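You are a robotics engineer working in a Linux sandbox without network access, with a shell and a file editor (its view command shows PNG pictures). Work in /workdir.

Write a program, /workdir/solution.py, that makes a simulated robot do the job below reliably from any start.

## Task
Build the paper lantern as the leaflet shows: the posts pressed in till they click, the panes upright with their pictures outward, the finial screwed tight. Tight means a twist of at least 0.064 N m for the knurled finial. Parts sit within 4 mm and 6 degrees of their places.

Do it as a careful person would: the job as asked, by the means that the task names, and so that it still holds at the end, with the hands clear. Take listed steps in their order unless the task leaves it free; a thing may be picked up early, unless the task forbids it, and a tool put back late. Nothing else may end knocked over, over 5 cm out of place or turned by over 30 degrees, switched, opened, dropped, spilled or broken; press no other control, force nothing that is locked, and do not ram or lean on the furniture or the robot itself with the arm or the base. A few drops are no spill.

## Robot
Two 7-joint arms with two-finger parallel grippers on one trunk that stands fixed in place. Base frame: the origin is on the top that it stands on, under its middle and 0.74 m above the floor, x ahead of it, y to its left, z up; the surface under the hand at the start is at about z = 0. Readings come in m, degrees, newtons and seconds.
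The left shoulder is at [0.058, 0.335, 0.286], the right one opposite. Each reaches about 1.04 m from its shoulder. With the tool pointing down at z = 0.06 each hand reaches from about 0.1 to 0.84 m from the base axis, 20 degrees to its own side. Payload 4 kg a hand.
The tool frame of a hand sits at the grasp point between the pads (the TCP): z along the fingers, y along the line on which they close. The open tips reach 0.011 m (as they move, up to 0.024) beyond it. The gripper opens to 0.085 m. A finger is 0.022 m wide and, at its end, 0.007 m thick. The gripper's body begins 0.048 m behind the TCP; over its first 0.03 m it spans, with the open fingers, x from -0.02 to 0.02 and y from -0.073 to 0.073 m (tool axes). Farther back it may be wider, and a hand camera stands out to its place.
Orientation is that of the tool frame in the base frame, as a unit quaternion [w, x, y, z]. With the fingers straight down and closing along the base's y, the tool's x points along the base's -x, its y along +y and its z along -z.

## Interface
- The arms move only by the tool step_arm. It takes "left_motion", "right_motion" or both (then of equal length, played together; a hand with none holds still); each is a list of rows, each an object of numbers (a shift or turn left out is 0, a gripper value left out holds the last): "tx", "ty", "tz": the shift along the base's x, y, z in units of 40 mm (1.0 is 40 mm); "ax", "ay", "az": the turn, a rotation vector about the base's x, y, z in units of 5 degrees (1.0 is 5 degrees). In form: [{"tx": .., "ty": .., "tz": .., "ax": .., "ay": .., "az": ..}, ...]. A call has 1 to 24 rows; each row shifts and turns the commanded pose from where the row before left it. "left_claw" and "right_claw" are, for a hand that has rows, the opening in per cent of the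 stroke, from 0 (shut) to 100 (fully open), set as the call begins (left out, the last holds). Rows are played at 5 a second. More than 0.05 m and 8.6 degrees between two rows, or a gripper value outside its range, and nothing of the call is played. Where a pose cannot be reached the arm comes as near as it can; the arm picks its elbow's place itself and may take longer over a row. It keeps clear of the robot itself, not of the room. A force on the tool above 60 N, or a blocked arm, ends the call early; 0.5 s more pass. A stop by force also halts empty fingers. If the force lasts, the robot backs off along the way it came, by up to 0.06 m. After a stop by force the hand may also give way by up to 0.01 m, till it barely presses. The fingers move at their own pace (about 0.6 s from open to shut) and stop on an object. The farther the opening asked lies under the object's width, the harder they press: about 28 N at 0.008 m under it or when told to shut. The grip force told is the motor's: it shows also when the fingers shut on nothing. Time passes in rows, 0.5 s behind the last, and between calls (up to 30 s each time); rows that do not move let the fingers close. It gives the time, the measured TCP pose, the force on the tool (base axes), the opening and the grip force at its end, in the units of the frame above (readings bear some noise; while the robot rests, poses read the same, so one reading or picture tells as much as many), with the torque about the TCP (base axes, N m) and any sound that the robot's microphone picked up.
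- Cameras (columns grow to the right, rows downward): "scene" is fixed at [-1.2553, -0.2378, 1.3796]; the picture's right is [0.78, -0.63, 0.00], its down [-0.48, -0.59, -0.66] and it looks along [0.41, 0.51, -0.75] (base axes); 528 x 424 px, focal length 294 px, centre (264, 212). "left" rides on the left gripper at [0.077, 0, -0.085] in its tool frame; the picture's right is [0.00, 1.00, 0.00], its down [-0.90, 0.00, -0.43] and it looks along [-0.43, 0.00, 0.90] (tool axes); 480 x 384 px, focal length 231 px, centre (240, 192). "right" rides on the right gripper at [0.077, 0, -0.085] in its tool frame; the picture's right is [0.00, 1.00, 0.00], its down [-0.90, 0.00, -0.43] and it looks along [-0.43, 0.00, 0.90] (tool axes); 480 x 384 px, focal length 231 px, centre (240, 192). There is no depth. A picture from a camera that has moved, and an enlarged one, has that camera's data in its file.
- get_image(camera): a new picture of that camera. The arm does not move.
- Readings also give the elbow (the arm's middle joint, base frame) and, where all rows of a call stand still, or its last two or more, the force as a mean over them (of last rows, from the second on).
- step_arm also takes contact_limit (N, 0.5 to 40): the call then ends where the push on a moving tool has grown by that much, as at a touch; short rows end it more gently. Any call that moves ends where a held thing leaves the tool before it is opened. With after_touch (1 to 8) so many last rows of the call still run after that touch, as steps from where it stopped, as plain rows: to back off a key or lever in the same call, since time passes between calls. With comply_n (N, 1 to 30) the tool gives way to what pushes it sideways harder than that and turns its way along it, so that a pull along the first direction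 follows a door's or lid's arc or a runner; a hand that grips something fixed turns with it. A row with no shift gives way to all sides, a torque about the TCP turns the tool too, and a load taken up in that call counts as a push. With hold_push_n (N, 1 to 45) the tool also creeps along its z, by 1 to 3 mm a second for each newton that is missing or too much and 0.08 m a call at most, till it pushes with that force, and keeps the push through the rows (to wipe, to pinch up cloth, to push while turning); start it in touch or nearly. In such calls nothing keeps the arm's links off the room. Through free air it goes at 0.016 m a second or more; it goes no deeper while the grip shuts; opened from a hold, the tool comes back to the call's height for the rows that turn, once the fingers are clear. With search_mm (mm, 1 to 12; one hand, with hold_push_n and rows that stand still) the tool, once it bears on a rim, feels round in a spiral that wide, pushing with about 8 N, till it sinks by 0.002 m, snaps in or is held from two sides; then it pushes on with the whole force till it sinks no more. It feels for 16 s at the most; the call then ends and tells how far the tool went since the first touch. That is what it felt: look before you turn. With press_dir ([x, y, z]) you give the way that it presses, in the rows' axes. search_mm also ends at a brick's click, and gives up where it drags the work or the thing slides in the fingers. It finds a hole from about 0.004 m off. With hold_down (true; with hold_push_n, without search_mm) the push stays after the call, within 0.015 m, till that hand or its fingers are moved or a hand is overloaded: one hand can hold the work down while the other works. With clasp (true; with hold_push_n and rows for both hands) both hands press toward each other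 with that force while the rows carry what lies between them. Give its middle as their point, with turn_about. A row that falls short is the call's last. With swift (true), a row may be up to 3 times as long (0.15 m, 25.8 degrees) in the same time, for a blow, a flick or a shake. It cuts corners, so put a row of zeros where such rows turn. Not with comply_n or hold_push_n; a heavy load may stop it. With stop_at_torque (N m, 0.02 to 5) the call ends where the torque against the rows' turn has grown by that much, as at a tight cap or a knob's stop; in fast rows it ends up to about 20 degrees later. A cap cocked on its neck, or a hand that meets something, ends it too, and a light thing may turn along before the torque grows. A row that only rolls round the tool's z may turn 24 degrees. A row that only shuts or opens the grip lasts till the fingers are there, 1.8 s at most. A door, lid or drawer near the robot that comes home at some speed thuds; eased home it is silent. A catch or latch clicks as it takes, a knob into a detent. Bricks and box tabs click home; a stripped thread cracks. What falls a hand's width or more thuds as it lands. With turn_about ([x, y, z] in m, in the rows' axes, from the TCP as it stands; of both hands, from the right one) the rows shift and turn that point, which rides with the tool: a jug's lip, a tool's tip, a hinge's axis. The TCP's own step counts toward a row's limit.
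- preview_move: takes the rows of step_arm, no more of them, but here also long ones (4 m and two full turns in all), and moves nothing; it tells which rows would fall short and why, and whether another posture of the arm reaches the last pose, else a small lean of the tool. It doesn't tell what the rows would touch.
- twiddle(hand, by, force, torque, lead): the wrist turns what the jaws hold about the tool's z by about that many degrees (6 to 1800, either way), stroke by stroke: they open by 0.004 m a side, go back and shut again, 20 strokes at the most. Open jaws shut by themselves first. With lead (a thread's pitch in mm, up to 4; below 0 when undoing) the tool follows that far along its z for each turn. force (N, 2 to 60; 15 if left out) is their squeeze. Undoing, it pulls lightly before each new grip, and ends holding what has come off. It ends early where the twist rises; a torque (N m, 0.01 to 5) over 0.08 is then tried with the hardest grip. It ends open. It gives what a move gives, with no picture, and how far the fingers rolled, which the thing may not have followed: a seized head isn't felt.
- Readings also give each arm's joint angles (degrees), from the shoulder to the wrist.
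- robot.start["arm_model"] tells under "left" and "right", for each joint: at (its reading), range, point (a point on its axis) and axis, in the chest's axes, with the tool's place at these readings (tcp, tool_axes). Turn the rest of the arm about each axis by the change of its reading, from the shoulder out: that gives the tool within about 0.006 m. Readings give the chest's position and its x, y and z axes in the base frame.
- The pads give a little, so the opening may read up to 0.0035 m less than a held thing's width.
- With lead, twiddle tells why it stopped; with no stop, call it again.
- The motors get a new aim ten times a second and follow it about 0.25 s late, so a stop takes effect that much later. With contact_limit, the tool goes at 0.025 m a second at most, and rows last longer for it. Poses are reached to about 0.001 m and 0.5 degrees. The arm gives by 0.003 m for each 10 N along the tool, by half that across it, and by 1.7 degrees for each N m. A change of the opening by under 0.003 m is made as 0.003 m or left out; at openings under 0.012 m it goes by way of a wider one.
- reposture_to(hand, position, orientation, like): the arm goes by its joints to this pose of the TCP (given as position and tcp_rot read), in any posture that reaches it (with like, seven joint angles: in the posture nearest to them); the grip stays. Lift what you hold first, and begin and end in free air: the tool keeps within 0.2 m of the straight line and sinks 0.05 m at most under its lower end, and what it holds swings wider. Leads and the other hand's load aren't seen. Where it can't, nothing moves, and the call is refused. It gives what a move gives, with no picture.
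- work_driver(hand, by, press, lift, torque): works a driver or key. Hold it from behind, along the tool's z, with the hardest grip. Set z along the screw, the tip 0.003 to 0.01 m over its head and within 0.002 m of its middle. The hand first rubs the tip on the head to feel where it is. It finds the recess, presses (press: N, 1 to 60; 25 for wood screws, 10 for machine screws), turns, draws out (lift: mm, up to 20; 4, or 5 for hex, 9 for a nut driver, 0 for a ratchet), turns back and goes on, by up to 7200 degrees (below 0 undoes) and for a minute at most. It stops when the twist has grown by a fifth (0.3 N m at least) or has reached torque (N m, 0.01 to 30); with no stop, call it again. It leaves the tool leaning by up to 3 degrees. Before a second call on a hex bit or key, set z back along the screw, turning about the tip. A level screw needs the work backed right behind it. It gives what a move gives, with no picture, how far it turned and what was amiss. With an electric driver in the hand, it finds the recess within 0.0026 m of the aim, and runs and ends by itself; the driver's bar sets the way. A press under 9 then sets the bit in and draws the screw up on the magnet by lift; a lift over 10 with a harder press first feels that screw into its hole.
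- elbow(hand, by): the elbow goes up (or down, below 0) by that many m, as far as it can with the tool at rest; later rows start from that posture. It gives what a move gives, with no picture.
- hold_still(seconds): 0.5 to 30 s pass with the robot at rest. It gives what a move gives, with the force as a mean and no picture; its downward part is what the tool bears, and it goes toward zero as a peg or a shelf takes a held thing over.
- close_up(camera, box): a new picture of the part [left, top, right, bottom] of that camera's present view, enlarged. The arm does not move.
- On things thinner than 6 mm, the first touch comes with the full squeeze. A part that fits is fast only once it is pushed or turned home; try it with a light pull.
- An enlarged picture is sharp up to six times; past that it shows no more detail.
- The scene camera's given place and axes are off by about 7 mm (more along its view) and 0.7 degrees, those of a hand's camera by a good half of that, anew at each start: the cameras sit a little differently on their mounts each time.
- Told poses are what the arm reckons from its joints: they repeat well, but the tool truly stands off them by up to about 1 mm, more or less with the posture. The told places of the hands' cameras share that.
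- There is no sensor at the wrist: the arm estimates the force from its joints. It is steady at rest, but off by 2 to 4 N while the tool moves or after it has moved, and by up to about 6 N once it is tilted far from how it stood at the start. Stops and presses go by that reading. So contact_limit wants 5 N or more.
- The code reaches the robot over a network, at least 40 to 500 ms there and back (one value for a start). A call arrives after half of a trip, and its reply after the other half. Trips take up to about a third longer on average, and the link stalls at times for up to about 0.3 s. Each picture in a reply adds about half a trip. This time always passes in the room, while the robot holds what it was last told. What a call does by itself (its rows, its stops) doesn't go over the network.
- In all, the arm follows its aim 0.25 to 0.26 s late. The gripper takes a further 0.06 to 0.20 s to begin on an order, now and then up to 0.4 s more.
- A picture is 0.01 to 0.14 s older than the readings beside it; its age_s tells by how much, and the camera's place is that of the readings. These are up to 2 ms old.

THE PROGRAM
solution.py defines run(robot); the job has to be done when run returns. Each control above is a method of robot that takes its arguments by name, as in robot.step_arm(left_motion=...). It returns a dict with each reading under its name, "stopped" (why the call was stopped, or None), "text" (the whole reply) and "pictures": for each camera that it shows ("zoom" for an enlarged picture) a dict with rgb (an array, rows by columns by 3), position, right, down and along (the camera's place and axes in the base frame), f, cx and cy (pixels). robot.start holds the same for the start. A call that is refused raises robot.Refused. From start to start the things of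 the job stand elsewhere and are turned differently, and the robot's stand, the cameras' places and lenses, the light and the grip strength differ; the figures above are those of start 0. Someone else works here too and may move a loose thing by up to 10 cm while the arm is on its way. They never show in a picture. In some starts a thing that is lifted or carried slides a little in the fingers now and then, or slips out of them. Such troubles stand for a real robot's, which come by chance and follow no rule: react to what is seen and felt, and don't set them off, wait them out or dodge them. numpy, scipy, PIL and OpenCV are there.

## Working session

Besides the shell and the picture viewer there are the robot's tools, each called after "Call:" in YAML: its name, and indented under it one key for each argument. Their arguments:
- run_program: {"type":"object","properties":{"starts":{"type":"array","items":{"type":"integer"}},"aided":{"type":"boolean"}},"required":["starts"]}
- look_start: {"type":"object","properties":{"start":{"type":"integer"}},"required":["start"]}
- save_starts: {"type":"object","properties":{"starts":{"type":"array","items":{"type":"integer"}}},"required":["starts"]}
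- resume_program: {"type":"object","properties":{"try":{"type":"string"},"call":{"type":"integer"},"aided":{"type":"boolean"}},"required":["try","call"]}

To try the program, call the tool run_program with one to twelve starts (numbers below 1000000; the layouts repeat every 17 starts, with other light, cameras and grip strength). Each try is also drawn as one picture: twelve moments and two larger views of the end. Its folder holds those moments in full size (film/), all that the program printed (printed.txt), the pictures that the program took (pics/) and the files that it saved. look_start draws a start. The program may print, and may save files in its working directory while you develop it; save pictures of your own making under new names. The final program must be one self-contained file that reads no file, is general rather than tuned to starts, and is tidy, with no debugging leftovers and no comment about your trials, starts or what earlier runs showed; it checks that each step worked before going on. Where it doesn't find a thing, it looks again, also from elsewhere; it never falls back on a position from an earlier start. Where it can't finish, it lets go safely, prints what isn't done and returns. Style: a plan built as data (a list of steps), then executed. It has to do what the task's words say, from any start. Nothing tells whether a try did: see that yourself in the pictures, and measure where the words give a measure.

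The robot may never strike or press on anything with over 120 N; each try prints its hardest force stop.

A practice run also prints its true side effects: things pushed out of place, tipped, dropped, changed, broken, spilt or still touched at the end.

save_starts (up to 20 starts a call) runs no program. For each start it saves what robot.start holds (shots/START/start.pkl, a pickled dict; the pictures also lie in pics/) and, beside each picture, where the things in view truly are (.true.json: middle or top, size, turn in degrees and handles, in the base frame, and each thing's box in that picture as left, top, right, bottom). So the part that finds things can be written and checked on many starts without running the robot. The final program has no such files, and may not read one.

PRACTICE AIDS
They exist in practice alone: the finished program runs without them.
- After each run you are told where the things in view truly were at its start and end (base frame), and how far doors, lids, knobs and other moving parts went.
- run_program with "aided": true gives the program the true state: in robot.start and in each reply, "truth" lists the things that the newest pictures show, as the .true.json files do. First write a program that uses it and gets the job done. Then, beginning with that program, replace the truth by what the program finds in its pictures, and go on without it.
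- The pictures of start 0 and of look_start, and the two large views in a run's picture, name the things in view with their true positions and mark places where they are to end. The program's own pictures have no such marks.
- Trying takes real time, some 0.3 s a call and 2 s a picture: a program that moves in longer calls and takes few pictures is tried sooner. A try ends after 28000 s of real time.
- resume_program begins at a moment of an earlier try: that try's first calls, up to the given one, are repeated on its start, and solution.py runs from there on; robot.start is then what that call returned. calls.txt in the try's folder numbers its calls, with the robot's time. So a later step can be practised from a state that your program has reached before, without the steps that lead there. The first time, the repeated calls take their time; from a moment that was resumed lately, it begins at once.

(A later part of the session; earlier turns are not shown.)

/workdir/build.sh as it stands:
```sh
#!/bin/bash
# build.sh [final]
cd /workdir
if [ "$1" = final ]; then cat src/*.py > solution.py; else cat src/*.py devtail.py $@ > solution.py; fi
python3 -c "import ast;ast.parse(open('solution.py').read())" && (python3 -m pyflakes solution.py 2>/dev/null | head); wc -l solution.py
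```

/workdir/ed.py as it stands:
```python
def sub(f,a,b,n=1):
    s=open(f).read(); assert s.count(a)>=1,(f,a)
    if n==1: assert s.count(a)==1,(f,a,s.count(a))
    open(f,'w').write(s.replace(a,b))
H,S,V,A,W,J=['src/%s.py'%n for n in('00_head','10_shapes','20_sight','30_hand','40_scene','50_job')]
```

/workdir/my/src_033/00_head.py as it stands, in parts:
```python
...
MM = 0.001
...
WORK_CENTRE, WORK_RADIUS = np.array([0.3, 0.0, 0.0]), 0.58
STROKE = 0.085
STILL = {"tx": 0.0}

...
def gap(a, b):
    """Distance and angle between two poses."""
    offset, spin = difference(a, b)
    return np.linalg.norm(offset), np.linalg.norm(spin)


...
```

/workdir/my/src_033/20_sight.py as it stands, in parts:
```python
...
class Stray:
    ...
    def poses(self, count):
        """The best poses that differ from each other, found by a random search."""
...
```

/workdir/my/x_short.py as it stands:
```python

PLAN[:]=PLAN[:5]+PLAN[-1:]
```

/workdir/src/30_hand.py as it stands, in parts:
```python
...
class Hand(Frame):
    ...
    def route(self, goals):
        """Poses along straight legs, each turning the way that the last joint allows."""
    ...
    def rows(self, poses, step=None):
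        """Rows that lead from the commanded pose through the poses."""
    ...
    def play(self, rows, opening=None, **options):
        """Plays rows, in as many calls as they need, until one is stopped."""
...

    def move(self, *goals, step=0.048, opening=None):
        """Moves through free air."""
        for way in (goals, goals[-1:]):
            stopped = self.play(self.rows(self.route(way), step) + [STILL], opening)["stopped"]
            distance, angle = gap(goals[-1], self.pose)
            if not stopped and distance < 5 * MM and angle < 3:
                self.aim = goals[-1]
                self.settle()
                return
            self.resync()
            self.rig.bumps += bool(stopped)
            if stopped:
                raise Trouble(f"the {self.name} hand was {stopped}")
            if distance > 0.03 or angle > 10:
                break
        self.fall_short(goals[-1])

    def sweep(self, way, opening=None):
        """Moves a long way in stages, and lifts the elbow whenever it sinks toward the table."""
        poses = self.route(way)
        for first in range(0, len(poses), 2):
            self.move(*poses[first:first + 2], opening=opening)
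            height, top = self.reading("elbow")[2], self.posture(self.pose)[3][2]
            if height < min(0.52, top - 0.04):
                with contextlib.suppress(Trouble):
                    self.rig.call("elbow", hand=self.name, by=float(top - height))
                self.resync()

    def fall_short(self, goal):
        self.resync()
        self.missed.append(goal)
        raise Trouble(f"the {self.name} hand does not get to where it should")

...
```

```bash
cd /workdir && for r in 035_start256 035_start239; do echo == $r; n=$(grep -n 'get to where' runs/$r/log.txt | head -1 | cut -d: -f1); sed -n "$((n-22)),$((n+12))p" runs/$r/log.txt | cut -c1-170; done; cat devtail.py | head -80
```

```text
== 035_start256
   search finial (382.1 622.3 18.2|y115.6 t121.0) 0.80
   fit027 t174 finial 0.54 (388.9 617.8 -0.2|y0.0 t0.0) | finia[6.9,1.8,-0.2,0,0,0] cpu0.1
   fit028 t174 finial 0.84 (396.1 617.3 11.9|y179.8 t90.0) | finia[0.2,-0.6,0.3,0,0,5.4] cpu0.1
   fit029 t174 finial 0.40 (378.2 623.2 18.2|y140.7 t121.0) | finia[0.8,4.6,0,0,0,25.1] cpu0.1
  > stand_aside finial t174
   grasp finial left pick (368.9 617.4 26.2|y179.8 t135.0) strain 0.29 place (470.0 -295.7 27.3|y-90.0 t135.0) strain 0.57 cpu2.1
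      #107 t180.4 step l n9 {'left_claw': 54.1} P[340.1, 618.8, 90.6] F[-0.5, 1.7, 0.7] w46.4/0 J-94,40,-39,116,-9,30,-83 
      #108 t182.0 step l n5 {'left_claw': 54.1} P[319.5, 617.4, 76.0] F[0.4, -0.7, -0.1] w46.4/0 J-121,59,-57,135,-20,-3,-75 
      #109 t186.4 elbo l n0 {'hand': 'left', 'by': 0.1} P[319.4, 617.3, 76.0] F[-0.6, 0.0, 0.9] w46.4/0 J-115,52,-47,135,77,-10,-173 
   fit030 t186 finial 0.86 (397.0 617.6 11.5|y-180.0 t90.0) | finia[0.9,0.2,-0.4,0,0,0.3] cpu0.1
      #112 t188.1 step l n3  P[337.9, 617.5, 57.5] F[-0.1, -0.2, 0.6] w46.4/0 J-107,53,-40,135,64,-15,-161 
      #113 t190.5 step l n9 {'contact_limit': 9.0} P[368.9, 618.0, 26.0] F[-0.2, 1.8, 0.7] w46.4/0 J-98,57,-34,133,49,-21,-148 
      #114 t191.6 step l n2  P[370.5, 616.9, 26.1] F[-0.7, 2.5, 0.6] w46.4/0 J-98,57,-34,133,48,-22,-148 
      #115 t192.6 step l n2  P[370.3, 617.9, 26.0] F[-0.3, 2.1, 0.7] w46.4/0 J-98,57,-34,133,48,-21,-148 
   home_in [ 0.9 -0.5 -0.2] -> [-0.5 -0.4 -0.2] ang 0.38
   fit031 t193 finial 0.95 (398.6 617.8 11.8|y-179.5 t90.0) | finia[1.6,0.1,0.2,0,0,0.5] cpu0.1
      #117 t194.5 step l n4 {'left_claw': 0.0} P[370.1, 617.9, 25.9] F[0.0, 1.8, 0.0] w23.2/35 J-97,57,-34,133,48,-21,-148 
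      #119 t196.2 step l n5  P[369.1, 617.9, 55.7] F[0.6, 1.9, -0.5] w23.2/34 J-102,53,-41,133,49,-15,-152 
      #121 t203.0 step l n8  P[395.3, 388.9, 136.2] F[-0.1, 0.9, -1.9] w23.2/35 J-61,37,-82,140,-98,-49,-103 
      #122 t208.4 step l n24  P[407.3, 267.0, 135.5] F[-2.6, -1.4, -0.3] w23.2/35 J-38,76,-102,109,-118,-95,82 
      #123 t212.5 step l n24  P[412.3, 184.9, 135.5] F[0.5, -1.0, -0.4] w23.2/35 J-14,88,-118,112,-103,-117,175 
      #124 t213.7 step l n3  P[422.5, 93.5, 136.3] F[-1.3, -1.4, -0.3] w23.2/35 J-11,82,-109,101,-106,-101,173 
   TROUBLE t214 the left hand does not get to where it should
      #126 t215.7 step l n6  P[422.5, 93.8, 196.6] F[-0.5, -0.1, -1.0] w23.2/35 J-10,76,-112,96,-112,-105,174 
  > put_away left t216
      #127 preview: left : row 1, 2, 3, 4, 5 (row 1: joint 6, 7 at its end; short by 0.105 m and 26.0 degrees; another posture of 
      #128 preview: left : row 1, 2, 3, 4, 5 (row 1: joint 6, 7 at its end; short by 0.104 m and 26.0 degrees; another posture of 
      #129 preview: left : row 1, 2, 3, 4, 5 (row 1: joint 6, 7 at its end; short by 0.121 m and 28.0 degrees; another posture of 
      #130 preview: left : row 1, 2, 3, 4, 5 (row 1: joint 6, 7 at its end; short by 0.12 m and 28.0 degrees; another posture of t
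      #132 t219.1 step l n7  P[413.8, 182.7, 174.5] F[-0.7, 0.3, 0.4] w23.2/35 J-23,68,-104,109,-115,-96,138 
      #133 t221.7 elbo l n0 {'hand': 'left', 'by': 0.2} P[414.1, 182.4, 174.9] F[-2.2, 0.5, 0.7] w23.2/34 J-18,32,-59,109,-148,-58,173 
      #134 t224.5 step l n11  P[396.7, 359.7, 131.0] F[-0.5, -1.0, 0.0] w23.2/34 J-41,27,-48,120,-151,-45,124 
      #135 t227.3 step l n11  P[379.5, 537.2, 86.7] F[-0.8, 1.2, -1.4] w23.2/35 J-51,32,-26,116,-158,-37,81 
      #136 t229.9 step l n9  P[369.9, 624.8, 65.5] F[-1.2, 1.4, 0.5] w23.2/35 J-92,49,-50,112,-156,-32,63 
      #137 t231.3 step l n4  P[370.4, 625.3, 65.5] F[0.3, 1.0, -1.1] w23.2/34 J-112,71,-66,110,-152,-35,75 
== 035_start239
   search finial (362.0 608.0 0.0|y0.0 t0.0) 0.67
   search finial (373.5 603.6 11.6|y148.2 t90.0) 0.84
   search finial (368.8 614.3 18.2|y37.4 t121.0) 0.80
   fit027 t194 finial 0.48 (362.7 609.9 0.0|y0.0 t0.0) | finia[0.7,1.9,0,0,0,0] cpu0.1
   fit028 t194 finial 0.91 (373.9 603.4 11.8|y149.9 t90.0) | finia[0.2,-0.7,0.1,0,0,1.6] cpu0.1
   fit029 t194 finial 0.42 (376.1 614.6 18.2|y34.9 t121.0) | finia[6.9,0.8,0,0,0,-2.5] cpu0.1
  > stand_aside finial t194
   grasp finial left pick (354.0 614.9 29.2|y149.9 t150.0) strain 0.22 place (450.0 -352.5 23.1|y-90.0 t120.0) strain 0.48 cpu1.9
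      #104 t201.1 step l n9 {'left_claw': 54.1} P[342.2, 620.2, 105.2] F[0.4, -0.5, 0.5] w46.1/0 J-50,34,4,103,-13,54,-33 
      #105 t203.8 step l n9 {'left_claw': 54.1} P[323.4, 632.4, 90.0] F[0.8, 2.2, 0.2] w46.1/0 J-68,35,5,115,-46,48,-41 
   fit030 t204 finial 0.84 (374.6 602.1 11.6|y148.7 t90.0) | finia[0.8,-1.0,-0.2,0,0,-1.2] cpu0.1
      #108 t206.5 step l n3  P[336.2, 626.2, 68.5] F[0.0, 2.2, -0.3] w46.1/0 J-67,38,4,115,-48,45,-39 
      #109 t209.4 step l n10 {'contact_limit': 9.0} P[355.0, 614.4, 28.8] F[0.4, 2.3, -0.2] w46.1/0 J-66,44,0,116,-54,38,-34 
   home_in [-0.1 -0.3  0.3] -> [-0.1 -0.3  0.3] ang 0.14
   fit031 t209 finial 0.83 (377.1 601.5 11.7|y150.0 t90.0) | finia[2.3,-0.9,0.1,0,0,1.3] cpu0.0
      #111 t212.2 step l n4 {'left_claw': 0.0} P[355.1, 614.0, 29.3] F[0.6, 1.9, 0.3] w23.2/24 J-66,43,0,116,-54,38,-34 
      #113 t214.5 step l n5  P[355.1, 614.4, 59.4] F[0.3, 0.9, 0.5] w23.2/24 J-65,39,1,116,-50,41,-40 
      #115 t217.2 step l n6  P[366.6, 493.3, 99.3] F[-1.0, 1.5, -1.7] w23.2/24 J-42,27,3,121,-30,41,-50 
      #116 t219.9 step l n9  P[391.0, 251.7, 99.8] F[-1.3, 1.9, -1.2] w23.2/24 J17,23,1,124,6,32,-80 
      #117 t222.6 step l n9  P[414.6, 9.5, 99.1] F[0.6, 1.9, -0.5] w23.2/24 J63,32,10,117,46,22,-96 
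      #118 t227.4 step l n24  P[430.1, -146.2, 99.3] F[-3.1, 0.6, 1.7] w23.2/23 J67,82,25,10,7,116,-126 
      #119 t228.6 step l n21  P[429.2, -145.5, 98.7] F[-2.7, 1.8, 0.8] w23.2/23 J67,83,25,7,7,118,-127 
   TROUBLE t229 the left hand does not get to where it should
      #120 preview: left : row 1 (row 1: joint 6 at its end; short by 0.07 m and 0.0 degrees; no clear posture reaches the last po
      #121 preview: left : row 1 (row 1: joint 6 at its end; short by 0.08 m and 0.0 degrees; no clear posture reaches the last po
      #122 preview: left : row 1 (row 1: joint 6 at its end; short by 0.047 m and 0.0 degrees; no clear posture reaches the last p
      #124 t232.9 step l n8  P[428.6, -127.8, 191.6] F[-2.1, 0.9, 1.1] w23.2/24 J69,72,35,16,1,118,-121 
  > put_away left t233
      #126 t236.7 step l n9  P[407.1, 30.5, 143.1] F[-0.4, -0.6, 1.1] w23.2/24 J60,28,17,105,5,42,-68 
      #127 t239.4 step l n9  P[384.4, 195.0, 93.2] F[-2.2, 0.8, -1.4] w23.2/24 J18,35,-10,106,9,56,1 
      #128 t241.3 step l n5  P[374.0, 274.0, 69.8] F[-2.2, 0.4, 1.3] w23.2/23 J20,41,-8,108,25,60,14 
      #129 t245.0 step l n14 {'contact_limit': 10.0} P[373.7, 274.3, 29.6] F[-1.8, 1.9, 7.2] w23.2/24 J21,46,-7,109,26,55,12 
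      #130 t247.4 step l n4 {'left_claw': 44.7} P[373.8, 274.3, 29.6] F[-2.2, 0.9, 1.8] w38.4/0 J21,46,-7,109,26,55,12 
      #131 t249.3 step l n5  P[373.3, 273.6, 77.3] F[-2.0, 0.3, 0.6] w38.4/0 J20,40,-8,108,24,61,15 
      #133 t251.8 step l n4 {'left_claw': 100.0} P[384.5, 257.4, 116.4] F[-1.5, 1.1, -0.4] w85.1/0 J9,27,-14,115,18,50,25 


# ================= development logging (not part of the final program)
import pickle as _pk, os as _os, time as _time, traceback as _tb
_LOG=open('log.txt','w'); _J=[None]; _N=[0]; _TR={}
def _p(*a): print(*a,file=_LOG,flush=True)
def _ps(T): return '(%.1f %.1f %.1f|y%.1f t%.1f)'%(*(T[:3,3]*1000),azimuth(T[:3,0]),angle_between(T[:3,2],UP))
def _t(): return 't%.0f'%_J[0].rig.reply['time'] if _J[0] else ''
class _Proxy:
    def __init__(s,r): s._r=r; s.start=r.start; s.Refused=r.Refused; s.n=0
    def __getattr__(s,k):
        f=getattr(s._r,k)
        def g(**a):
            s.n+=1
            r=f(**a)
            for t in r.get('truth') or []: _TR.setdefault(t['name'],{})[s.n]=_TR.get(t['name'],{}).get(s.n,[])+[t]
            if k=='preview_move':
                if 'fall short' in r['text']: _p('      #%d preview:'%s.n,r['text'].replace('\n',' ').replace(' (1 is at the shoulder)','').replace('hand would fall short','')[:110])
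            elif k not in('get_image','close_up'):
                h='left' if 'left_motion' in a or a.get('hand')=='left' else 'right'
                extra=' | '.join(l for l in r['text'].split('\n') if not l.startswith(('left','right','chest','truth','time')))
                opt={k_:(round(v,1) if isinstance(v,float) else v) for k_,v in a.items() if 'motion' not in k_ and k_!='press_dir'}
                _p('      #%d t%.1f %s %s n%d %s P%s F%s w%.1f/%.0f J%s %s'%(s.n,r['time'],k[:4],h[0],len(a.get(h+'_motion',[])),opt or '',np.round(np.array(r[h+'_position'])*1000,1).tolist(),r[h+'_wrist_force'],r[h+'_grip_width']*1000,r[h+'_grasp_force'],','.join('%.0f'%v for v in r[h+'_joint angles']),extra[:420]))
            return r
        return g
def _draw(view,things,others):
    im=view.rgb[...,::-1].astype(np.uint8).copy()
    for t in things:
        o=Outline(view,t,[u for u in dict.fromkeys([*things,*others]) if u is not t],3*MM)
        if o.count:
            for p,w in zip(o.pixels,o.match(.4*MM)[1]):
                x,y=np.rint(p).astype(int); im[y:y+2,x:x+2]=(0,255,0) if w>.2 else (255,0,255)
    return cv2.rotate(im,cv2.ROTATE_180)
def _plain(f): return None if f is None else f.world
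_fit=fit
def fit(views,things,unknowns,others=(),reach=6*MM,slack=.8*MM):
    _N[0]+=1; t0=_time.process_time()
    _os.makedirs('fits',exist_ok=True)
    sup=_fit(views,things,unknowns,others,reach,slack)
    _p('   fit%03d %s'%(_N[0],_t()),' '.join('%s %.2f %s'%(t.name,sup[t],_ps(t.world) if i==0 else '') for i,t in enumerate(things)),'|',' '.join('%s%s'%(getattr(u.frame,'name',type(u.frame).__name__)[:5],(u.value*u.spread).round(1).tolist()) for u in unknowns if u.spread.max()>.45).replace(', ',',').replace('-0.0','0').replace('0.0','0'),'cpu%.1f'%(_time.process_time()-t0))
    try: cv2.imwrite('fits/%03d.jpg'%_N[0],np.hstack([_draw(v,things,others) for v in views[:4]]),[1,92])
    except Exception as e: _p('draw failed',e)
    return sup
_ms=Job.measure
def _measure(self,hand,views):
    global fit
    keep=fit; rec=[]
    def quiet(*a,**k):
        r=_fit(*a,**k); rec.append('%.2f'%r.get(hand.held,0)); return r
    fit=quiet
    try: r=_ms(self,hand,views)
    finally: fit=keep
    _N[0]+=1; part=hand.held; marks=self.anchor()[1]; o,sp=difference(inverse(part.grasp.pose),part.pose)
    _p('   meas%03d %s'%(_N[0],_t()),part.name,'%.2f'%r,_ps(part.world),'/'.join(rec),'inhand',(o*1000).round(1).tolist(),sp.round(1).tolist(),'base',_ps(self.base.pose),'views',len(views))
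    cv2.imwrite('fits/%03d.jpg'%_N[0],np.hstack([_draw(v,[part,*marks],self.known()) for v in views[:4]]),[1,92])
    return r
Job.measure=_measure
_td=Workplace.track_down
def _track(self,part,views,centre,radius,*a):
    global fit
    keep=fit; fit=_fit; t0=_time.process_time()
    try: r=_td(self,part,views,centre,radius,*a)
    finally: fit=keep
    _N[0]+=1; ok=part.pose is not None
    _p('   track%03d %s'%(_N[0],_t()),part.name,'%.2f'%r,ok and _ps(part.world),ok and (part.middle*1000).round(),'r%.2f views %d call %d cpu%.1f'%(radius,len(views),self.rig.robot.n,_time.process_time()-t0),'true',[(t['centre'],t.get('tilt')) for k,h in _TR.items() if part.name.split()[-1] in k and part.name.split()[0] in k and 'rack' not in k and h for t in h[max(h)] if t.get('tilt',0)>5])
    cv2.imwrite('fits/%03d.jpg'%_N[0],np.hstack([_draw(v,[part]*ok,self.known()) for v in views[:4]]),[1,92])
    return r
Workplace.track_down=_track
def _noted(name):
    f=getattr(Job,name)
    def g(self,x,*a):
        _p('  >',name,getattr(x,'name',''),_t()); r=f(self,x,*a)
        if name=='read_picture': _p('   snow doubtful',x.doubtful,_ps(x.world))
        return r
    setattr(Job,name,g)
for _n in('drag_clear','hand_round','present','regroove','stand_aside','lay_aside','fish_out','put_away','read_picture'): _noted(_n)
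_search=search
def search(views,thing,rest,centre,radius,others):
    r=_search(views,thing,rest,centre,radius,others); _p('   search',thing.name,_ps(r[0]),'%.2f'%r[1]); return r
_carry=carry_out
```

```bash
cd /workdir && cat > /tmp/e1.py <<'EOF'
from ed import *
sub(A,'''        """Moves through free air."""
        for way in (goals, goals[-1:]):
            stopped = self.play(self.rows(self.route(way), step) + [STILL], opening)["stopped"]
            distance, angle = gap(goals[-1], self.pose)
            if not stopped and distance < 5 * MM and angle < 3:
                self.aim = goals[-1]
''','''        """Moves through free air."""
        self.follow(self.route(goals), step, opening)

    def follow(self, poses, step, opening):
        """Goes straight from pose to pose, and checks that the last one is reached."""
        for way in (poses, poses[-1:]):
            stopped = self.play(self.rows(way, step) + [STILL], opening)["stopped"]
            distance, angle = gap(poses[-1], self.pose)
            if not stopped and distance < 5 * MM and angle < 3:
                self.aim = poses[-1]
''')
sub(A,'''                break
        self.fall_short(goals[-1])
''','''                break
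        self.fall_short(poses[-1])
''')
sub(A,"self.move(*poses[first:first + 2], opening=opening)","self.follow(poses[first:first + 2], LONG_STEP, opening)")
sub(A,"def move(self, *goals, step=0.048, opening=None):","def move(self, *goals, step=LONG_STEP, opening=None):")
sub(H,"STROKE = 0.085\n","STROKE, LONG_STEP = 0.085, 0.048\n")
EOF
PYTHONPATH=. python3 /tmp/e1.py && ./build.sh my/x_short.py; sed -n 80,130p devtail.py | cut -c1-220
```

```text
2818 solution.py
_carry=carry_out
def carry_out(job,name,action,*a):
    _J[0]=job; _p('STEP',name,_t(),'call',job.rig.robot.n)
    st={}
    for i,t in enumerate([job.base,job.leaflet,job.post_rack,job.pane_rack,*job.parts]):
        st[i]=(t.pose,None if t.carrier is None else t.carrier.name)
    _pk.dump(dict(things=st,hands=[(h.lens.pose,h.table_tint,h.mount) for h in job.rig.hands],start={k:v for k,v in job.rig.robot.start.items() if k=='arm_model'},call=job.rig.robot.n),open('state_%02d.pkl'%([s[0] for s 
    return _carry(job,name,action,*a)
_PLAN=list(PLAN)
_cg=Job.grasp_plans
def _choose(self,part,grasps,places):
    t0=_time.process_time()
    for r in _cg(self,part,grasps,places):
        g=r[1].pose
        _p('   grasp',part.name,r[0].name,'pick',_ps(part.world@g),'strain %.2f'%r[0].strain(part.world@g),'place',_ps(r[2]@g),'strain %.2f'%r[0].strain(r[2]@g),'cpu%.1f'%(_time.process_time()-t0)); yield r
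Job.grasp_plans=_choose
_hi=Hand.home_in
def _home(self,goal,point,tol):
    m0=apply(goal,point)-apply(self.pose,point); _hi(self,goal,point,tol)
    _p('   home_in',(m0*1000).round(1),'->',((apply(goal,point)-apply(self.pose,point))*1000).round(1),'ang %.2f'%gap(goal,self.pose)[1])
Hand.home_in=_home
_ch=Terrain.chart
def _chart(self,views,things):
    _ch(self,views,things)
    im=np.dstack([self.bare*160,self.clutter*200+self.bare*90,np.minimum(self.height*800,255)]).astype(np.uint8)
    for t in things+_J[0].rig.stand: im[t.distance(self.grid+.012*UP)<0]=255
    cv2.imwrite('terrain.png',cv2.resize(im.transpose(1,0,2)[::-1,::-1],None,fx=2,fy=2,interpolation=0))
Terrain.chart=_chart
_ti=Trouble.__init__
def _tinit(self,*a): Exception.__init__(self,*a); _p('   TROUBLE',_t(),*a)
Trouble.__init__=_tinit
_run=run
def run(robot):
    try: _run(_Proxy(robot))
    finally:
        _p('END',_t()); _pk.dump(_TR,open('truth.pkl','wb'))
```

Call:
run_program:
  starts: [256,239,260,250,244,273]
  aided: true

```text
start 256: the program ran to its end; ended at 389 s after 979 calls; force stops 0; side effects: none; picture: runs/036_start256/film.png
truly, at the start (base frame, m): star pane middle [0.268, 0.406, 0.058], turned -90.0 degrees; tree pane middle [0.194, 0.29, 0.058], turned -90.0 degrees; moon pane middle [0.194, 0.406, 0.058], turned -90.0 degrees; house pane middle [0.274, 0.29, 0.058], turned -90.0 degrees; lantern roof middle [0.378, -0.084, 0.029], turned -174.0 degrees; grooved post middle [0.211, -0.047, 0.069], turned -126.0 degrees; grooved post middle [0.26, -0.082, 0.069], turned -126.0 degrees; grooved post middle [0.176, -0.096, 0.069], turned -126.0 degrees; grooved post middle [0.225, -0.131, 0.069], turned -126.0 degrees; knurled finial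 middle [0.437, 0.182, 0.012], turned 46.0 degrees; leaflet middle [0.604, 0.08, 0.133], turned -90.0 degrees; lantern base middle [0.3, 0.1, 0.013], turned -90.0 degrees; post rack middle [0.218, -0.089, 0.011], turned -126.0 degrees; pane rack middle [0.231, 0.348, 0.011], turned -90.0 degrees; folded pink t-shirt middle [0.539, 0.435, 0.031], turned 91.0 degrees; folded pink t-shirt middle [0.54, 0.444, 0.01], turned 89.0 degrees
truly, at the end (base frame, m): battery tea light middle [0.242, -0.277, 0.019], turned 176.0 degrees; star pane middle [0.268, 0.406, 0.058], turned -90.0 degrees; tree pane middle [0.194, 0.29, 0.058], turned -90.0 degrees; moon pane middle [0.194, 0.406, 0.058], turned -90.0 degrees; house pane middle [0.274, 0.29, 0.058], turned -90.0 degrees; lantern roof middle [0.378, -0.084, 0.029], turned -174.0 degrees; grooved post middle [0.211, -0.047, 0.069], turned -126.0 degrees; grooved post middle [0.26, -0.082, 0.069], turned -126.0 degrees; grooved post middle [0.176, -0.096, 0.069], turned -126.0 degrees; grooved post middle [0.225, -0.131, 0.069], turned -126.0 degrees; knurled finial middle [0.519, -0.369, 0.016], turned 46.0 degrees; leaflet middle [0.611, 0.08, 0.133], turned -88.0 degrees; post rack middle [0.218, -0.089, 0.011], turned -126.0 degrees; lantern base middle [0.3, 0.1, 0.013], turned -90.0 degrees; teal pen cap middle [0.501, -0.574, 0.036], turned 90.0 degrees; leaflet middle [0.297, -0.785, 0.133], turned 90.0 degrees
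standing the finial up: the left hand does not get to where it should
standing the finial up: the left hand does not get to where it should
standing the finial up: the left hand does not get to where it should
standing the finial up: the left hand does not get to where it should
standing the finial up: the left hand does not get to where it should
standing the finial up: the left hand does not get to where it should
standing the finial up: the left hand does not get to where it should
standing the finial up: the left hand does not get to where it should
standing the finial up: the left hand does not get to where it should
standing the finial up: the left hand does not get to where it should
letting go: the left hand does not get to where it should
letting go: the left hand does not get to where it should
letting go: the left hand does not get to where it should
letting go: the left hand does not get to where it should
letting go: the left hand does not get to where it should
letting go: the left hand does not get to where it should
letting go: the left hand does not get to where it should
letting go: the left hand does not get to where it should
letting go: the left hand does not get to where it should
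letting go: the left hand does not get to where it should
Not done: standing the finial up; standing clear

start 239: the program ran to its end; ended at 277 s after 154 calls; force stops 0; side effects: none; picture: runs/036_start239/film.png
truly, at the start (base frame, m): star pane middle [0.268, 0.406, 0.058], turned -90.0 degrees; tree pane middle [0.194, 0.29, 0.058], turned -90.0 degrees; moon pane middle [0.194, 0.406, 0.058], turned -90.0 degrees; house pane middle [0.274, 0.29, 0.058], turned -90.0 degrees; lantern roof middle [0.378, -0.084, 0.029], turned -174.0 degrees; grooved post middle [0.211, -0.047, 0.069], turned -126.0 degrees; grooved post middle [0.259, -0.082, 0.069], turned -126.0 degrees; grooved post middle [0.176, -0.096, 0.069], turned -126.0 degrees; grooved post middle [0.224, -0.131, 0.069], turned -126.0 degrees; knurled finial middle [0.437, 0.181, 0.012], turned 46.0 degrees; folded pink t-shirt middle [0.539, 0.435, 0.031], turned 91.0 degrees; leaflet middle [0.604, 0.08, 0.133], turned -90.0 degrees; folded pink t-shirt middle [0.54, 0.443, 0.01], turned 89.0 degrees; post rack middle [0.218, -0.089, 0.011], turned -126.0 degrees; lantern base middle [0.3, 0.1, 0.013], turned -90.0 degrees; pane rack middle [0.231, 0.348, 0.011], turned -90.0 degrees
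truly, at the end (base frame, m): battery tea light middle [0.242, -0.278, 0.019], turned 176.0 degrees; star pane middle [0.268, 0.406, 0.058], turned -90.0 degrees; tree pane middle [0.194, 0.29, 0.058], turned -90.0 degrees; moon pane middle [0.194, 0.406, 0.058], turned -90.0 degrees; house pane middle [0.274, 0.29, 0.058], turned -90.0 degrees; lantern roof middle [0.378, -0.084, 0.029], turned -174.0 degrees; grooved post middle [0.211, -0.047, 0.069], turned -126.0 degrees; grooved post middle [0.259, -0.082, 0.069], turned -126.0 degrees; grooved post middle [0.176, -0.096, 0.069], turned -126.0 degrees; grooved post middle [0.224, -0.131, 0.069], turned -126.0 degrees; knurled finial middle [0.445, -0.368, 0.016], turned 72.0 degrees; teal pen cap middle [0.501, -0.574, 0.036], turned 90.0 degrees; leaflet middle [0.296, -0.785, 0.133], turned 90.0 degrees; folded pink t-shirt middle [0.539, 0.435, 0.031], turned 91.0 degrees; peg board middle [0.53, -0.6, 0.012], turned 90.0 degrees; brass ring middle [0.56, -0.574, 0.016], turned 90.0 degrees
standing the finial up: the left hand does not get to where it should
The lantern is built.

start 260: the program ran to its end; ended at 206 s after 144 calls; force stops 0; side effects: none; picture: runs/036_start260/film.png
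truly, at the start (base frame, m): battery tea light middle [0.253, -0.354, 0.019], turned -79.0 degrees; tree pane middle [0.186, 0.202, 0.058], turned -101.0 degrees; moon pane middle [0.208, 0.316, 0.058], turned -101.0 degrees; house pane middle [0.264, 0.187, 0.058], turned -101.0 degrees; lantern roof middle [0.417, -0.19, 0.029], turned 179.0 degrees; grooved post middle [0.25, -0.196, 0.069], turned -122.0 degrees; grooved post middle [0.301, -0.228, 0.069], turned -122.0 degrees; grooved post middle [0.219, -0.247, 0.069], turned -122.0 degrees; grooved post middle [0.269, -0.279, 0.069], turned -122.0 degrees; leaflet middle [0.593, -0.025, 0.133], turned -90.0 degrees; teal pen cap middle [0.501, -0.674, 0.036], turned 90.0 degrees; lantern base middle [0.3, 0.0, 0.013], turned -90.0 degrees; folded pink t-shirt middle [0.539, 0.335, 0.031], turned 91.0 degrees; folded pink t-shirt middle [0.54, 0.344, 0.01], turned 89.0 degrees; post rack middle [0.26, -0.237, 0.011], turned -122.0 degrees; brass ring middle [0.56, -0.674, 0.016], turned 90.0 degrees
truly, at the end (base frame, m): battery tea light middle [0.253, -0.354, 0.019], turned -79.0 degrees; star pane middle [0.281, 0.302, 0.058], turned -101.0 degrees; tree pane middle [0.186, 0.202, 0.058], turned -101.0 degrees; moon pane middle [0.208, 0.316, 0.058], turned -101.0 degrees; house pane middle [0.264, 0.187, 0.058], turned -101.0 degrees; lantern roof middle [0.417, -0.19, 0.029], turned 179.0 degrees; grooved post middle [0.25, -0.196, 0.069], turned -122.0 degrees; grooved post middle [0.301, -0.228, 0.069], turned -122.0 degrees; grooved post middle [0.219, -0.247, 0.069], turned -122.0 degrees; grooved post middle [0.269, -0.279, 0.069], turned -122.0 degrees; knurled finial middle [0.439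, 0.159, 0.016], turned -105.0 degrees; teal pen cap middle [0.501, -0.674, 0.036], turned 90.0 degrees; pink t-shirt middle [0.528, 0.684, 0.03], its own corners (two of the hem, then the upper outer ends) [[0.563, 0.672, 0.002], [0.554, 0.614, 0.002], [0.573, 0.651, 0.023], [0.494, 0.683, 0.002]], the middle of its top edge [0.496, 0.62, 0.002], 21% lying open
The lantern is built.

start 250: the program ran to its end; ended at 184 s after 113 calls; force stops 0; side effects: none; picture: runs/036_start250/film.png
truly, at the start (base frame, m): battery tea light middle [0.175, 0.151, 0.019], turned 156.0 degrees; star pane middle [0.326, 0.373, 0.058], turned -94.0 degrees; tree pane middle [0.244, 0.262, 0.058], turned -94.0 degrees; moon pane middle [0.251, 0.378, 0.058], turned -94.0 degrees; house pane middle [0.324, 0.256, 0.058], turned -94.0 degrees; lantern roof middle [0.402, -0.109, 0.029], turned -88.0 degrees; grooved post middle [0.123, -0.08, 0.069], turned -62.0 degrees; grooved post middle [0.176, -0.052, 0.069], turned -62.0 degrees; grooved post middle [0.151, -0.133, 0.069], turned -62.0 degrees; grooved post middle [0.204, -0.105, 0.069], turned -62.0 degrees; knurled finial middle [0.459, 0.114, 0.012], turned -163.0 degrees; folded pink t-shirt middle [0.539, 0.435, 0.031], turned 91.0 degrees; folded pink t-shirt middle [0.54, 0.443, 0.01], turned 89.0 degrees; pink t-shirt middle [0.529, 0.783, 0.03], its own corners (two of the hem, then the upper outer ends) [[0.564, 0.772, 0.002], [0.554, 0.714, 0.002], [0.573, 0.751, 0.023], [0.494, 0.783, 0.002]], the middle of its top edge [0.496, 0.72, 0.002], 21% lying open; leaflet middle [0.604, 0.08, 0.133], turned -90.0 degrees; lantern base middle [0.3, 0.1, 0.013], turned -90.0 degrees
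truly, at the end (base frame, m): battery tea light middle [0.175, 0.151, 0.019], turned 156.0 degrees; star pane middle [0.326, 0.373, 0.058], turned -94.0 degrees; tree pane middle [0.244, 0.262, 0.058], turned -94.0 degrees; moon pane middle [0.251, 0.378, 0.058], turned -94.0 degrees; house pane middle [0.324, 0.256, 0.058], turned -94.0 degrees; lantern roof middle [0.402, -0.109, 0.029], turned -88.0 degrees; grooved post middle [0.123, -0.08, 0.069], turned -62.0 degrees; grooved post middle [0.176, -0.052, 0.069], turned -62.0 degrees; grooved post middle [0.151, -0.133, 0.069], turned -62.0 degrees; grooved post middle [0.204, -0.105, 0.069], turned -62.0 degrees; knurled finial middle [0.38, -0.401, 0.016], turned 53.0 degrees; teal pen cap middle [0.501, -0.574, 0.036], turned 90.0 degrees; leaflet middle [0.296, -0.785, 0.133], turned 90.0 degrees; folded pink t-shirt middle [0.539, 0.435, 0.031], turned 91.0 degrees; peg board middle [0.53, -0.6, 0.012], turned 90.0 degrees; brass ring middle [0.56, -0.574, 0.016], turned 90.0 degrees
The lantern is built.

start 244: the program ran to its end; ended at 233 s after 118 calls; force stops 0; side effects: none; picture: runs/036_start244/film.png
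truly, at the start (base frame, m): battery tea light middle [0.181, -0.292, 0.019], turned 179.0 degrees; star pane middle [0.288, 0.358, 0.058], turned -98.0 degrees; tree pane middle [0.198, 0.253, 0.058], turned -98.0 degrees; moon pane middle [0.214, 0.368, 0.058], turned -98.0 degrees; house pane middle [0.277, 0.242, 0.058], turned -98.0 degrees; lantern roof middle [0.35, -0.175, 0.029], turned -80.0 degrees; grooved post middle [0.059, -0.129, 0.069], turned -73.0 degrees; grooved post middle [0.116, -0.111, 0.069], turned -73.0 degrees; grooved post middle [0.077, -0.186, 0.069], turned -73.0 degrees; knurled finial middle [0.366, 0.077, 0.012], turned -53.0 degrees; leaflet middle [0.554, 0.03, 0.133], turned -90.0 degrees; lantern base middle [0.25, 0.05, 0.013], turned -90.0 degrees; folded pink t-shirt middle [0.489, 0.385, 0.031], turned 91.0 degrees; pane rack middle [0.243, 0.306, 0.011], turned -98.0 degrees; folded pink t-shirt middle [0.49, 0.393, 0.01], turned 89.0 degrees
truly, at the end (base frame, m): battery tea light middle [0.181, -0.292, 0.019], turned 179.0 degrees; star pane middle [0.288, 0.358, 0.058], turned -98.0 degrees; tree pane middle [0.198, 0.253, 0.058], turned -98.0 degrees; moon pane middle [0.214, 0.368, 0.058], turned -98.0 degrees; house pane middle [0.277, 0.242, 0.058], turned -98.0 degrees; lantern roof middle [0.35, -0.175, 0.029], turned -80.0 degrees; grooved post middle [0.059, -0.129, 0.069], turned -73.0 degrees; grooved post middle [0.116, -0.111, 0.069], turned -73.0 degrees; grooved post middle [0.077, -0.186, 0.069], turned -73.0 degrees; grooved post middle [0.134, -0.168, 0.069], turned -73.0 degrees; knurled finial middle [0.469, -0.38, 0.016], turned 150.0 degrees; teal pen cap middle [0.451, -0.624, 0.036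], turned 90.0 degrees; brass ring middle [0.51, -0.624, 0.016], turned 90.0 degrees; peg board middle [0.48, -0.65, 0.012], turned 90.0 degrees; pink t-shirt middle [0.479, 0.733, 0.03], its own corners (two of the hem, then the upper outer ends) [[0.514, 0.722, 0.002], [0.504, 0.664, 0.002], [0.523, 0.701, 0.023], [0.444, 0.733, 0.002]], the middle of its top edge [0.446, 0.67, 0.002], 21% lying open; leaflet middle [0.246, -0.835, 0.133], turned 90.0 degrees
The lantern is built.

start 273: the program ran to its end; ended at 416 s after 247 calls; force stops 0; side effects: none; picture: runs/036_start273/film.png
truly, at the start (base frame, m): battery tea light middle [0.242, -0.277, 0.019], turned 176.0 degrees; star pane middle [0.268, 0.406, 0.058], turned -90.0 degrees; tree pane middle [0.194, 0.29, 0.058], turned -90.0 degrees; moon pane middle [0.194, 0.406, 0.058], turned -90.0 degrees; house pane middle [0.274, 0.29, 0.058], turned -90.0 degrees; lantern roof middle [0.378, -0.084, 0.029], turned -174.0 degrees; grooved post middle [0.211, -0.047, 0.069], turned -126.0 degrees; grooved post middle [0.176, -0.096, 0.069], turned -126.0 degrees; grooved post middle [0.225, -0.131, 0.069], turned -126.0 degrees; knurled finial middle [0.437, 0.182, 0.012], turned 46.0 degrees; folded pink t-shirt middle [0.539, 0.435, 0.031], turned 91.0 degrees; folded pink t-shirt middle [0.54, 0.444, 0.01], turned 89.0 degrees; leaflet middle [0.604, 0.08, 0.133], turned -90.0 degrees; pane rack middle [0.231, 0.348, 0.011], turned -90.0 degrees; post rack middle [0.218, -0.089, 0.011], turned -126.0 degrees; lantern base middle [0.3, 0.1, 0.013], turned -90.0 degrees
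truly, at the end (base frame, m): battery tea light middle [0.242, -0.277, 0.019], turned 176.0 degrees; star pane middle [0.268, 0.406, 0.058], turned -90.0 degrees; tree pane middle [0.194, 0.29, 0.058], turned -90.0 degrees; moon pane middle [0.194, 0.406, 0.058], turned -90.0 degrees; house pane middle [0.274, 0.29, 0.058], turned -90.0 degrees; lantern roof middle [0.378, -0.084, 0.029], turned -174.0 degrees; grooved post middle [0.211, -0.047, 0.069], turned -126.0 degrees; grooved post middle [0.26, -0.082, 0.069], turned -126.0 degrees; grooved post middle [0.176, -0.096, 0.069], turned -126.0 degrees; grooved post middle [0.225, -0.131, 0.069], turned -126.0 degrees; knurled finial middle [0.331, -0.381, 0.016], turned -165.0 degrees; teal pen cap middle [0.501, -0.574, 0.036], turned 90.0 degrees; leaflet middle [0.297, -0.785, 0.133], turned 90.0 degrees; peg board middle [0.53, -0.6, 0.012], turned 90.0 degrees; folded pink t-shirt middle [0.539, 0.435, 0.031], turned 91.0 degrees; brass ring middle [0.56, -0.574, 0.016], turned 90.0 degrees
standing the finial up: the finial has left the fingers
The lantern is built.
```

```bash
cd /workdir && for r in 036_start256 036_start239; do echo == $r; n=$(grep -n 'get to where' runs/$r/log.txt | head -1 | cut -d: -f1); sed -n "$((n-22)),$((n+14))p" runs/$r/log.txt | grep -v '^   search\|^   fit' | cut -c1-190; done; grep -v preview runs/036_start256/log.txt | tail -12 | cut -c1-200
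```

```text
== 036_start256
      #118 t188.9 step l n10 {'left_claw': 54.1} P[320.4, 613.1, 76.8] F[0.2, 0.0, -0.8] w46.4/0 J-96,42,-19,136,-96,32,-3 
      #119 preview: left : row 3 (row 3: joint 4, 5 at its end; short by 0.067 m and 8.0 degrees; another posture of the arm reach
   grasp finial left pick (369.2 612.5 26.1|y179.7 t135.0) strain 0.36 place (520.0 -355.7 27.3|y-90.0 t135.0) strain 0.28 cpu2.5
      #121 t190.3 step l n2 {'left_claw': 54.1} P[320.3, 613.1, 76.7] F[0.2, 0.0, -0.8] w46.4/0 J-96,42,-19,136,-96,32,-3 
      #124 t191.9 step l n3  P[338.2, 612.2, 58.2] F[-2.0, 1.2, 0.5] w46.4/0 J-91,46,-17,137,-107,33,6 
      #125 t194.4 step l n9 {'contact_limit': 9.0} P[369.9, 613.2, 25.6] F[-2.1, 0.2, -1.6] w46.4/0 J-83,51,-14,135,-119,37,14 
      #126 t195.6 step l n2  P[368.6, 613.0, 25.7] F[-1.5, 0.5, -2.3] w46.4/0 J-83,51,-14,135,-118,37,14 
      #127 t196.6 step l n2  P[369.8, 612.2, 25.7] F[-1.0, 0.4, -2.3] w46.4/0 J-83,51,-14,135,-119,37,14 
   home_in [-0.6 -0.7  0.1] -> [-0.5  0.3 -0. ] ang 0.28
      #129 t199.4 step l n4 {'left_claw': 0.0} P[369.8, 612.3, 25.8] F[-0.7, 0.7, -2.2] w22.8/35 J-83,51,-14,135,-119,37,14 
      #131 t201.2 step l n5  P[368.8, 611.9, 54.6] F[-1.2, -0.5, -2.2] w22.8/35 J-86,46,-18,136,-115,33,8 
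      #133 t205.6 step l n10  P[406.7, 369.7, 185.4] F[-2.0, -0.4, -1.7] w22.8/35 J-56,11,-64,133,-134,-30,-67 
      #134 t208.9 step l n13  P[483.3, -114.1, 184.7] F[-1.6, 0.2, 0.6] w22.8/34 J11,54,-56,69,-155,-63,-125 
      #135 t211.5 step l n10  P[519.5, -355.2, 67.3] F[-0.2, 1.2, 1.1] w22.8/35 J28,77,-54,53,-151,-30,-142 
      #136 t213.3 elbo l n0 {'hand': 'left', 'by': 0.1} P[519.8, -355.6, 67.8] F[0.0, -0.2, -0.7] w22.8/35 J31,73,-40,54,-175,-28,-128 
      #137 t216.9 step l n15 {'contact_limit': 10.0} P[520.4, -355.5, 27.4] F[2.4, -0.8, 2.5] w22.8/34 J28,80,-52,53,-153,-27,-139 
      #138 t218.5 step l n4 {'left_claw': 44.7} P[519.7, -355.2, 25.1] F[0.2, 0.2, -0.6] w38.0/0 J28,80,-52,53,-153,-27,-139 
      #139 t220.3 step l n24  P[519.6, -355.4, 30.4] F[-2.7, -0.3, 1.3] w38.0/0 J41,93,-71,3,-153,-73,-101 the left wrist leant on something, up to 6 N
      #140 t221.1 step l n24  P[518.5, -354.0, 29.3] F[-3.1, -0.7, 2.1] w38.0/0 J42,94,-71,1,-153,-75,-100 
      #141 t221.9 step l n1  P[518.2, -354.5, 29.9] F[-3.2, -0.7, 2.0] w38.0/0 J42,94,-71,1,-153,-75,-100 
   TROUBLE t222 the left hand does not get to where it should
      #142 preview: left : row 1, 2, 3, 4, 5, 6, 7 (row 1: joint 4 at its end; short by 0.019 m and 45.0 degrees; no clear posture
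      #143 preview: left : row 1, 2, 3, 4, 5, 6, 7, 8 (row 1: joint 4 at its end; short by 0.02 m and 45.0 degrees; no clear postu
      #144 preview: left : row 1, 2, 3, 4, 5, 6, 7 (row 1: joint 4 at its end; short by 0.019 m and 45.0 degrees; no clear posture
      #145 preview: left : row 1, 2, 3, 4, 5, 6, 7 (row 1: joint 4 at its end; short by 0.019 m and 45.0 degrees; another posture 
      #146 preview: left : row 1, 2, 3, 4, 5, 6, 7 (row 1: joint 4 at its end; short by 0.019 m and 45.0 degrees; another posture 
      #147 preview: left : row 1, 2, 3, 4, 5, 6, 7 (row 1: joint 4 at its end; short by 0.019 m and 45.0 degrees; another posture 
      #148 preview: left : row 1, 2, 3, 4, 5, 6, 7 (row 1: joint 4 at its end; short by 0.019 m and 45.0 degrees; no clear posture
      #149 preview: left : row 1, 2, 3, 4, 5, 6, 7, 8 (row 1: joint 4 at its end; short by 0.02 m and 45.0 degrees; no clear postu
      #150 preview: left : row 1, 2, 3, 4, 5, 6, 7, 8 (row 1: joint 4 at its end; short by 0.02 m and 45.0 degrees; no clear postu
      #151 preview: left : row 1, 2, 3, 4, 5, 6, 7, 8 (row 1: joint 4 at its end; short by 0.021 m and 45.0 degrees; no clear post
      #152 preview: left : row 1, 2, 3, 4, 5, 6, 7, 8 (row 1: joint 4 at its end; short by 0.021 m and 45.0 degrees; no clear post
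      #153 preview: left : row 1, 2, 3, 4, 5, 6, 7 (row 1: joint 4 at its end; short by 0.021 m and 45.0 degrees; another posture 
      #154 preview: left : row 1, 2, 3, 4, 5, 6, 7 (row 1: joint 4 at its end; short by 0.021 m and 45.0 degrees; another posture 
      #155 preview: left : row 1, 2, 3, 4, 5, 6, 7 (row 1: joint 4 at its end; short by 0.021 m and 45.0 degrees; another posture 
== 036_start239
  > stand_aside finial t190
   grasp finial left pick (351.9 611.9 29.3|y149.8 t150.0) strain 0.23 place (450.0 -352.5 23.1|y-90.0 t120.0) strain 0.48 cpu1.8
      #104 t197.1 step l n9 {'left_claw': 54.1} P[341.4, 618.2, 105.4] F[1.2, 0.3, -0.4] w46.1/0 J-48,34,6,103,-15,54,-31 
      #105 t199.8 step l n9 {'left_claw': 54.1} P[321.8, 629.9, 89.2] F[1.6, 1.0, -0.8] w46.1/0 J-67,35,6,115,-47,48,-40 
      #108 t202.4 step l n3  P[334.0, 622.7, 68.0] F[0.9, -0.5, -0.4] w46.1/0 J-66,38,4,116,-49,45,-38 
      #109 t205.3 step l n10 {'contact_limit': 9.0} P[353.2, 611.0, 28.9] F[0.2, 2.0, -1.2] w46.1/0 J-65,43,1,117,-54,38,-33 
   home_in [0.2 0.  0.2] -> [0.2 0.  0.2] ang 0.24
      #111 t208.0 step l n4 {'left_claw': 0.0} P[353.0, 610.8, 29.1] F[0.0, 1.8, -0.8] w22.7/24 J-65,43,1,117,-54,38,-33 
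      #113 t210.3 step l n5  P[352.8, 611.0, 59.1] F[2.0, 0.5, -1.2] w22.7/23 J-64,39,3,116,-51,42,-38 
      #115 t213.0 step l n6  P[364.8, 490.5, 99.3] F[0.6, 1.8, -1.7] w22.7/24 J-40,27,5,121,-31,41,-49 
      #116 t215.9 step l n9  P[389.6, 249.6, 99.4] F[-1.9, 0.5, -1.1] w22.7/24 J19,23,3,124,5,32,-79 
      #117 t218.6 step l n9  P[412.6, 8.8, 99.1] F[0.6, -0.6, -0.6] w22.7/24 J64,32,11,117,44,22,-94 
      #118 t221.3 step l n9  P[437.7, -232.3, 99.3] F[2.0, 2.4, -4.5] w22.7/24 J87,57,53,108,49,-44,-70 
      #119 t223.8 elbo l n0 {'hand': 'left', 'by': 0.1} P[437.5, -232.0, 99.3] F[2.3, 0.9, -2.3] w22.7/24 J66,46,17,108,31,-26,-34 
      #120 t225.9 step l n6  P[450.4, -351.9, 63.1] F[5.1, 1.2, -3.1] w22.7/24 J49,64,5,78,70,-42,-44 
      #121 t229.6 step l n14 {'contact_limit': 10.0} P[450.3, -352.5, 21.0] F[4.6, 0.7, -2.3] w22.7/24 J49,69,4,77,67,-43,-39 
      #122 t231.4 step l n4 {'left_claw': 44.7} P[450.1, -352.7, 20.3] F[4.1, 1.0, -2.7] w38.4/0 J49,69,4,77,67,-43,-39 
      #123 t234.1 step l n24  P[449.6, -351.2, 27.0] F[3.3, 2.4, -2.0] w38.4/0 J41,97,21,2,99,-84,-83 the left wrist leant on something, up to 6 N
      #124 t235.4 step l n24  P[448.6, -351.5, 27.4] F[3.0, 1.5, -2.1] w38.4/0 J41,96,21,3,99,-84,-82 
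      #125 t236.6 step l n1  P[448.7, -351.4, 27.2] F[3.0, 1.5, -2.2] w38.4/0 J41,97,21,3,99,-84,-82 
   TROUBLE t237 the left hand does not get to where it should
      #127 t240.2 step l n12  P[449.1, -350.6, 185.5] F[1.6, 1.1, -4.5] w38.4/0 J43,79,22,16,99,-89,-86 
      #128 preview: left : row 8 (row 8: joint 6, 7 at its end; short by 0.018 m and 5.0 degrees; another posture of the arm reach
      #129 preview: left : row 1, 8 (row 1: joint 4 at its end; short by 0.055 m and 0.0 degrees; another posture of the arm reach
      #130 preview: left : row 8 (row 8: joint 6, 7 at its end; short by 0.023 m and 5.0 degrees; another posture of the arm reach
      #131 preview: left : row 1, 8 (row 1: joint 4 at its end; short by 0.055 m and 0.0 degrees; another posture of the arm reach
      #132 preview: left : row 2, 3, 4, 8, 9 (row 2: joint 4 at its end; short by 0.002 m and 30.0 degrees; another posture of the
      #133 preview: left : row 1, 2, 3, 4, 8, 9 (row 1: joint 4 at its end; short by 0.055 m and 0.0 degrees; another posture of t
      #134 preview: left : row 2, 3, 4, 9, 10 (row 2: joint 4 at its end; short by 0.002 m and 30.0 degrees; another posture of th
      #135 preview: left : row 1, 2, 3, 4, 9, 10 (row 1: joint 4 at its end; short by 0.055 m and 0.0 degrees; another posture of 
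      #136 preview: left : row 1, 8 (row 1: joint 4 at its end; short by 0.119 m and 0.0 degrees; another posture of the arm reach
      #137 preview: left : row 1, 2, 8, 9 (row 1: joint 4 at its end; short by 0.185 m and 0.0 degrees; another posture of the arm
      #138 preview: left : row 1 (row 1: joint 4 at its end; short by 0.099 m and 0.0 degrees; no clear posture reaches the last p
      #139 preview: left : row 1 (row 1: joint 4 at its end; short by 0.134 m and 0.0 degrees; no clear posture reaches the last p
      #140 preview: left : row 1 (row 1: joint 4 at its end; short by 0.111 m and 0.0 degrees; no clear posture reaches the last p
      #892 t371.4 step l n24  P[497.0, -155.9, 198.7] F[-0.6, -1.9, -1.6] w38.0/0 J31,80,-73,2,-152,-114,-73 
      #893 t372.2 step l n1  P[497.0, -155.9, 198.7] F[-0.6, -1.9, -1.7] w38.0/0 J31,80,-73,2,-152,-114,-73 
   TROUBLE t372 the left hand does not get to where it should
      #934 t378.9 step l n24  P[497.0, -155.9, 198.7] F[-0.6, -1.9, -1.6] w38.0/0 J31,80,-73,2,-152,-114,-73 
      #935 t379.7 step l n24  P[497.0, -155.9, 198.7] F[-0.6, -1.9, -1.7] w38.0/0 J31,80,-73,2,-152,-114,-73 
      #936 t380.5 step l n1  P[497.0, -155.9, 198.7] F[-0.6, -1.8, -1.7] w38.0/0 J31,80,-73,2,-152,-114,-73 
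   TROUBLE t380 the left hand does not get to where it should
      #977 t387.5 step l n24  P[497.0, -155.9, 198.7] F[-0.6, -1.9, -1.6] w38.0/0 J31,80,-73,2,-152,-114,-73 
      #978 t388.3 step l n24  P[497.0, -155.9, 198.7] F[-0.6, -1.9, -1.6] w38.0/0 J31,80,-73,2,-152,-114,-73 
      #979 t389.1 step l n1  P[497.0, -155.9, 198.7] F[-0.6, -1.9, -1.6] w38.0/0 J31,80,-73,2,-152,-114,-73 
   TROUBLE t389 the left hand does not get to where it should
END t389
```

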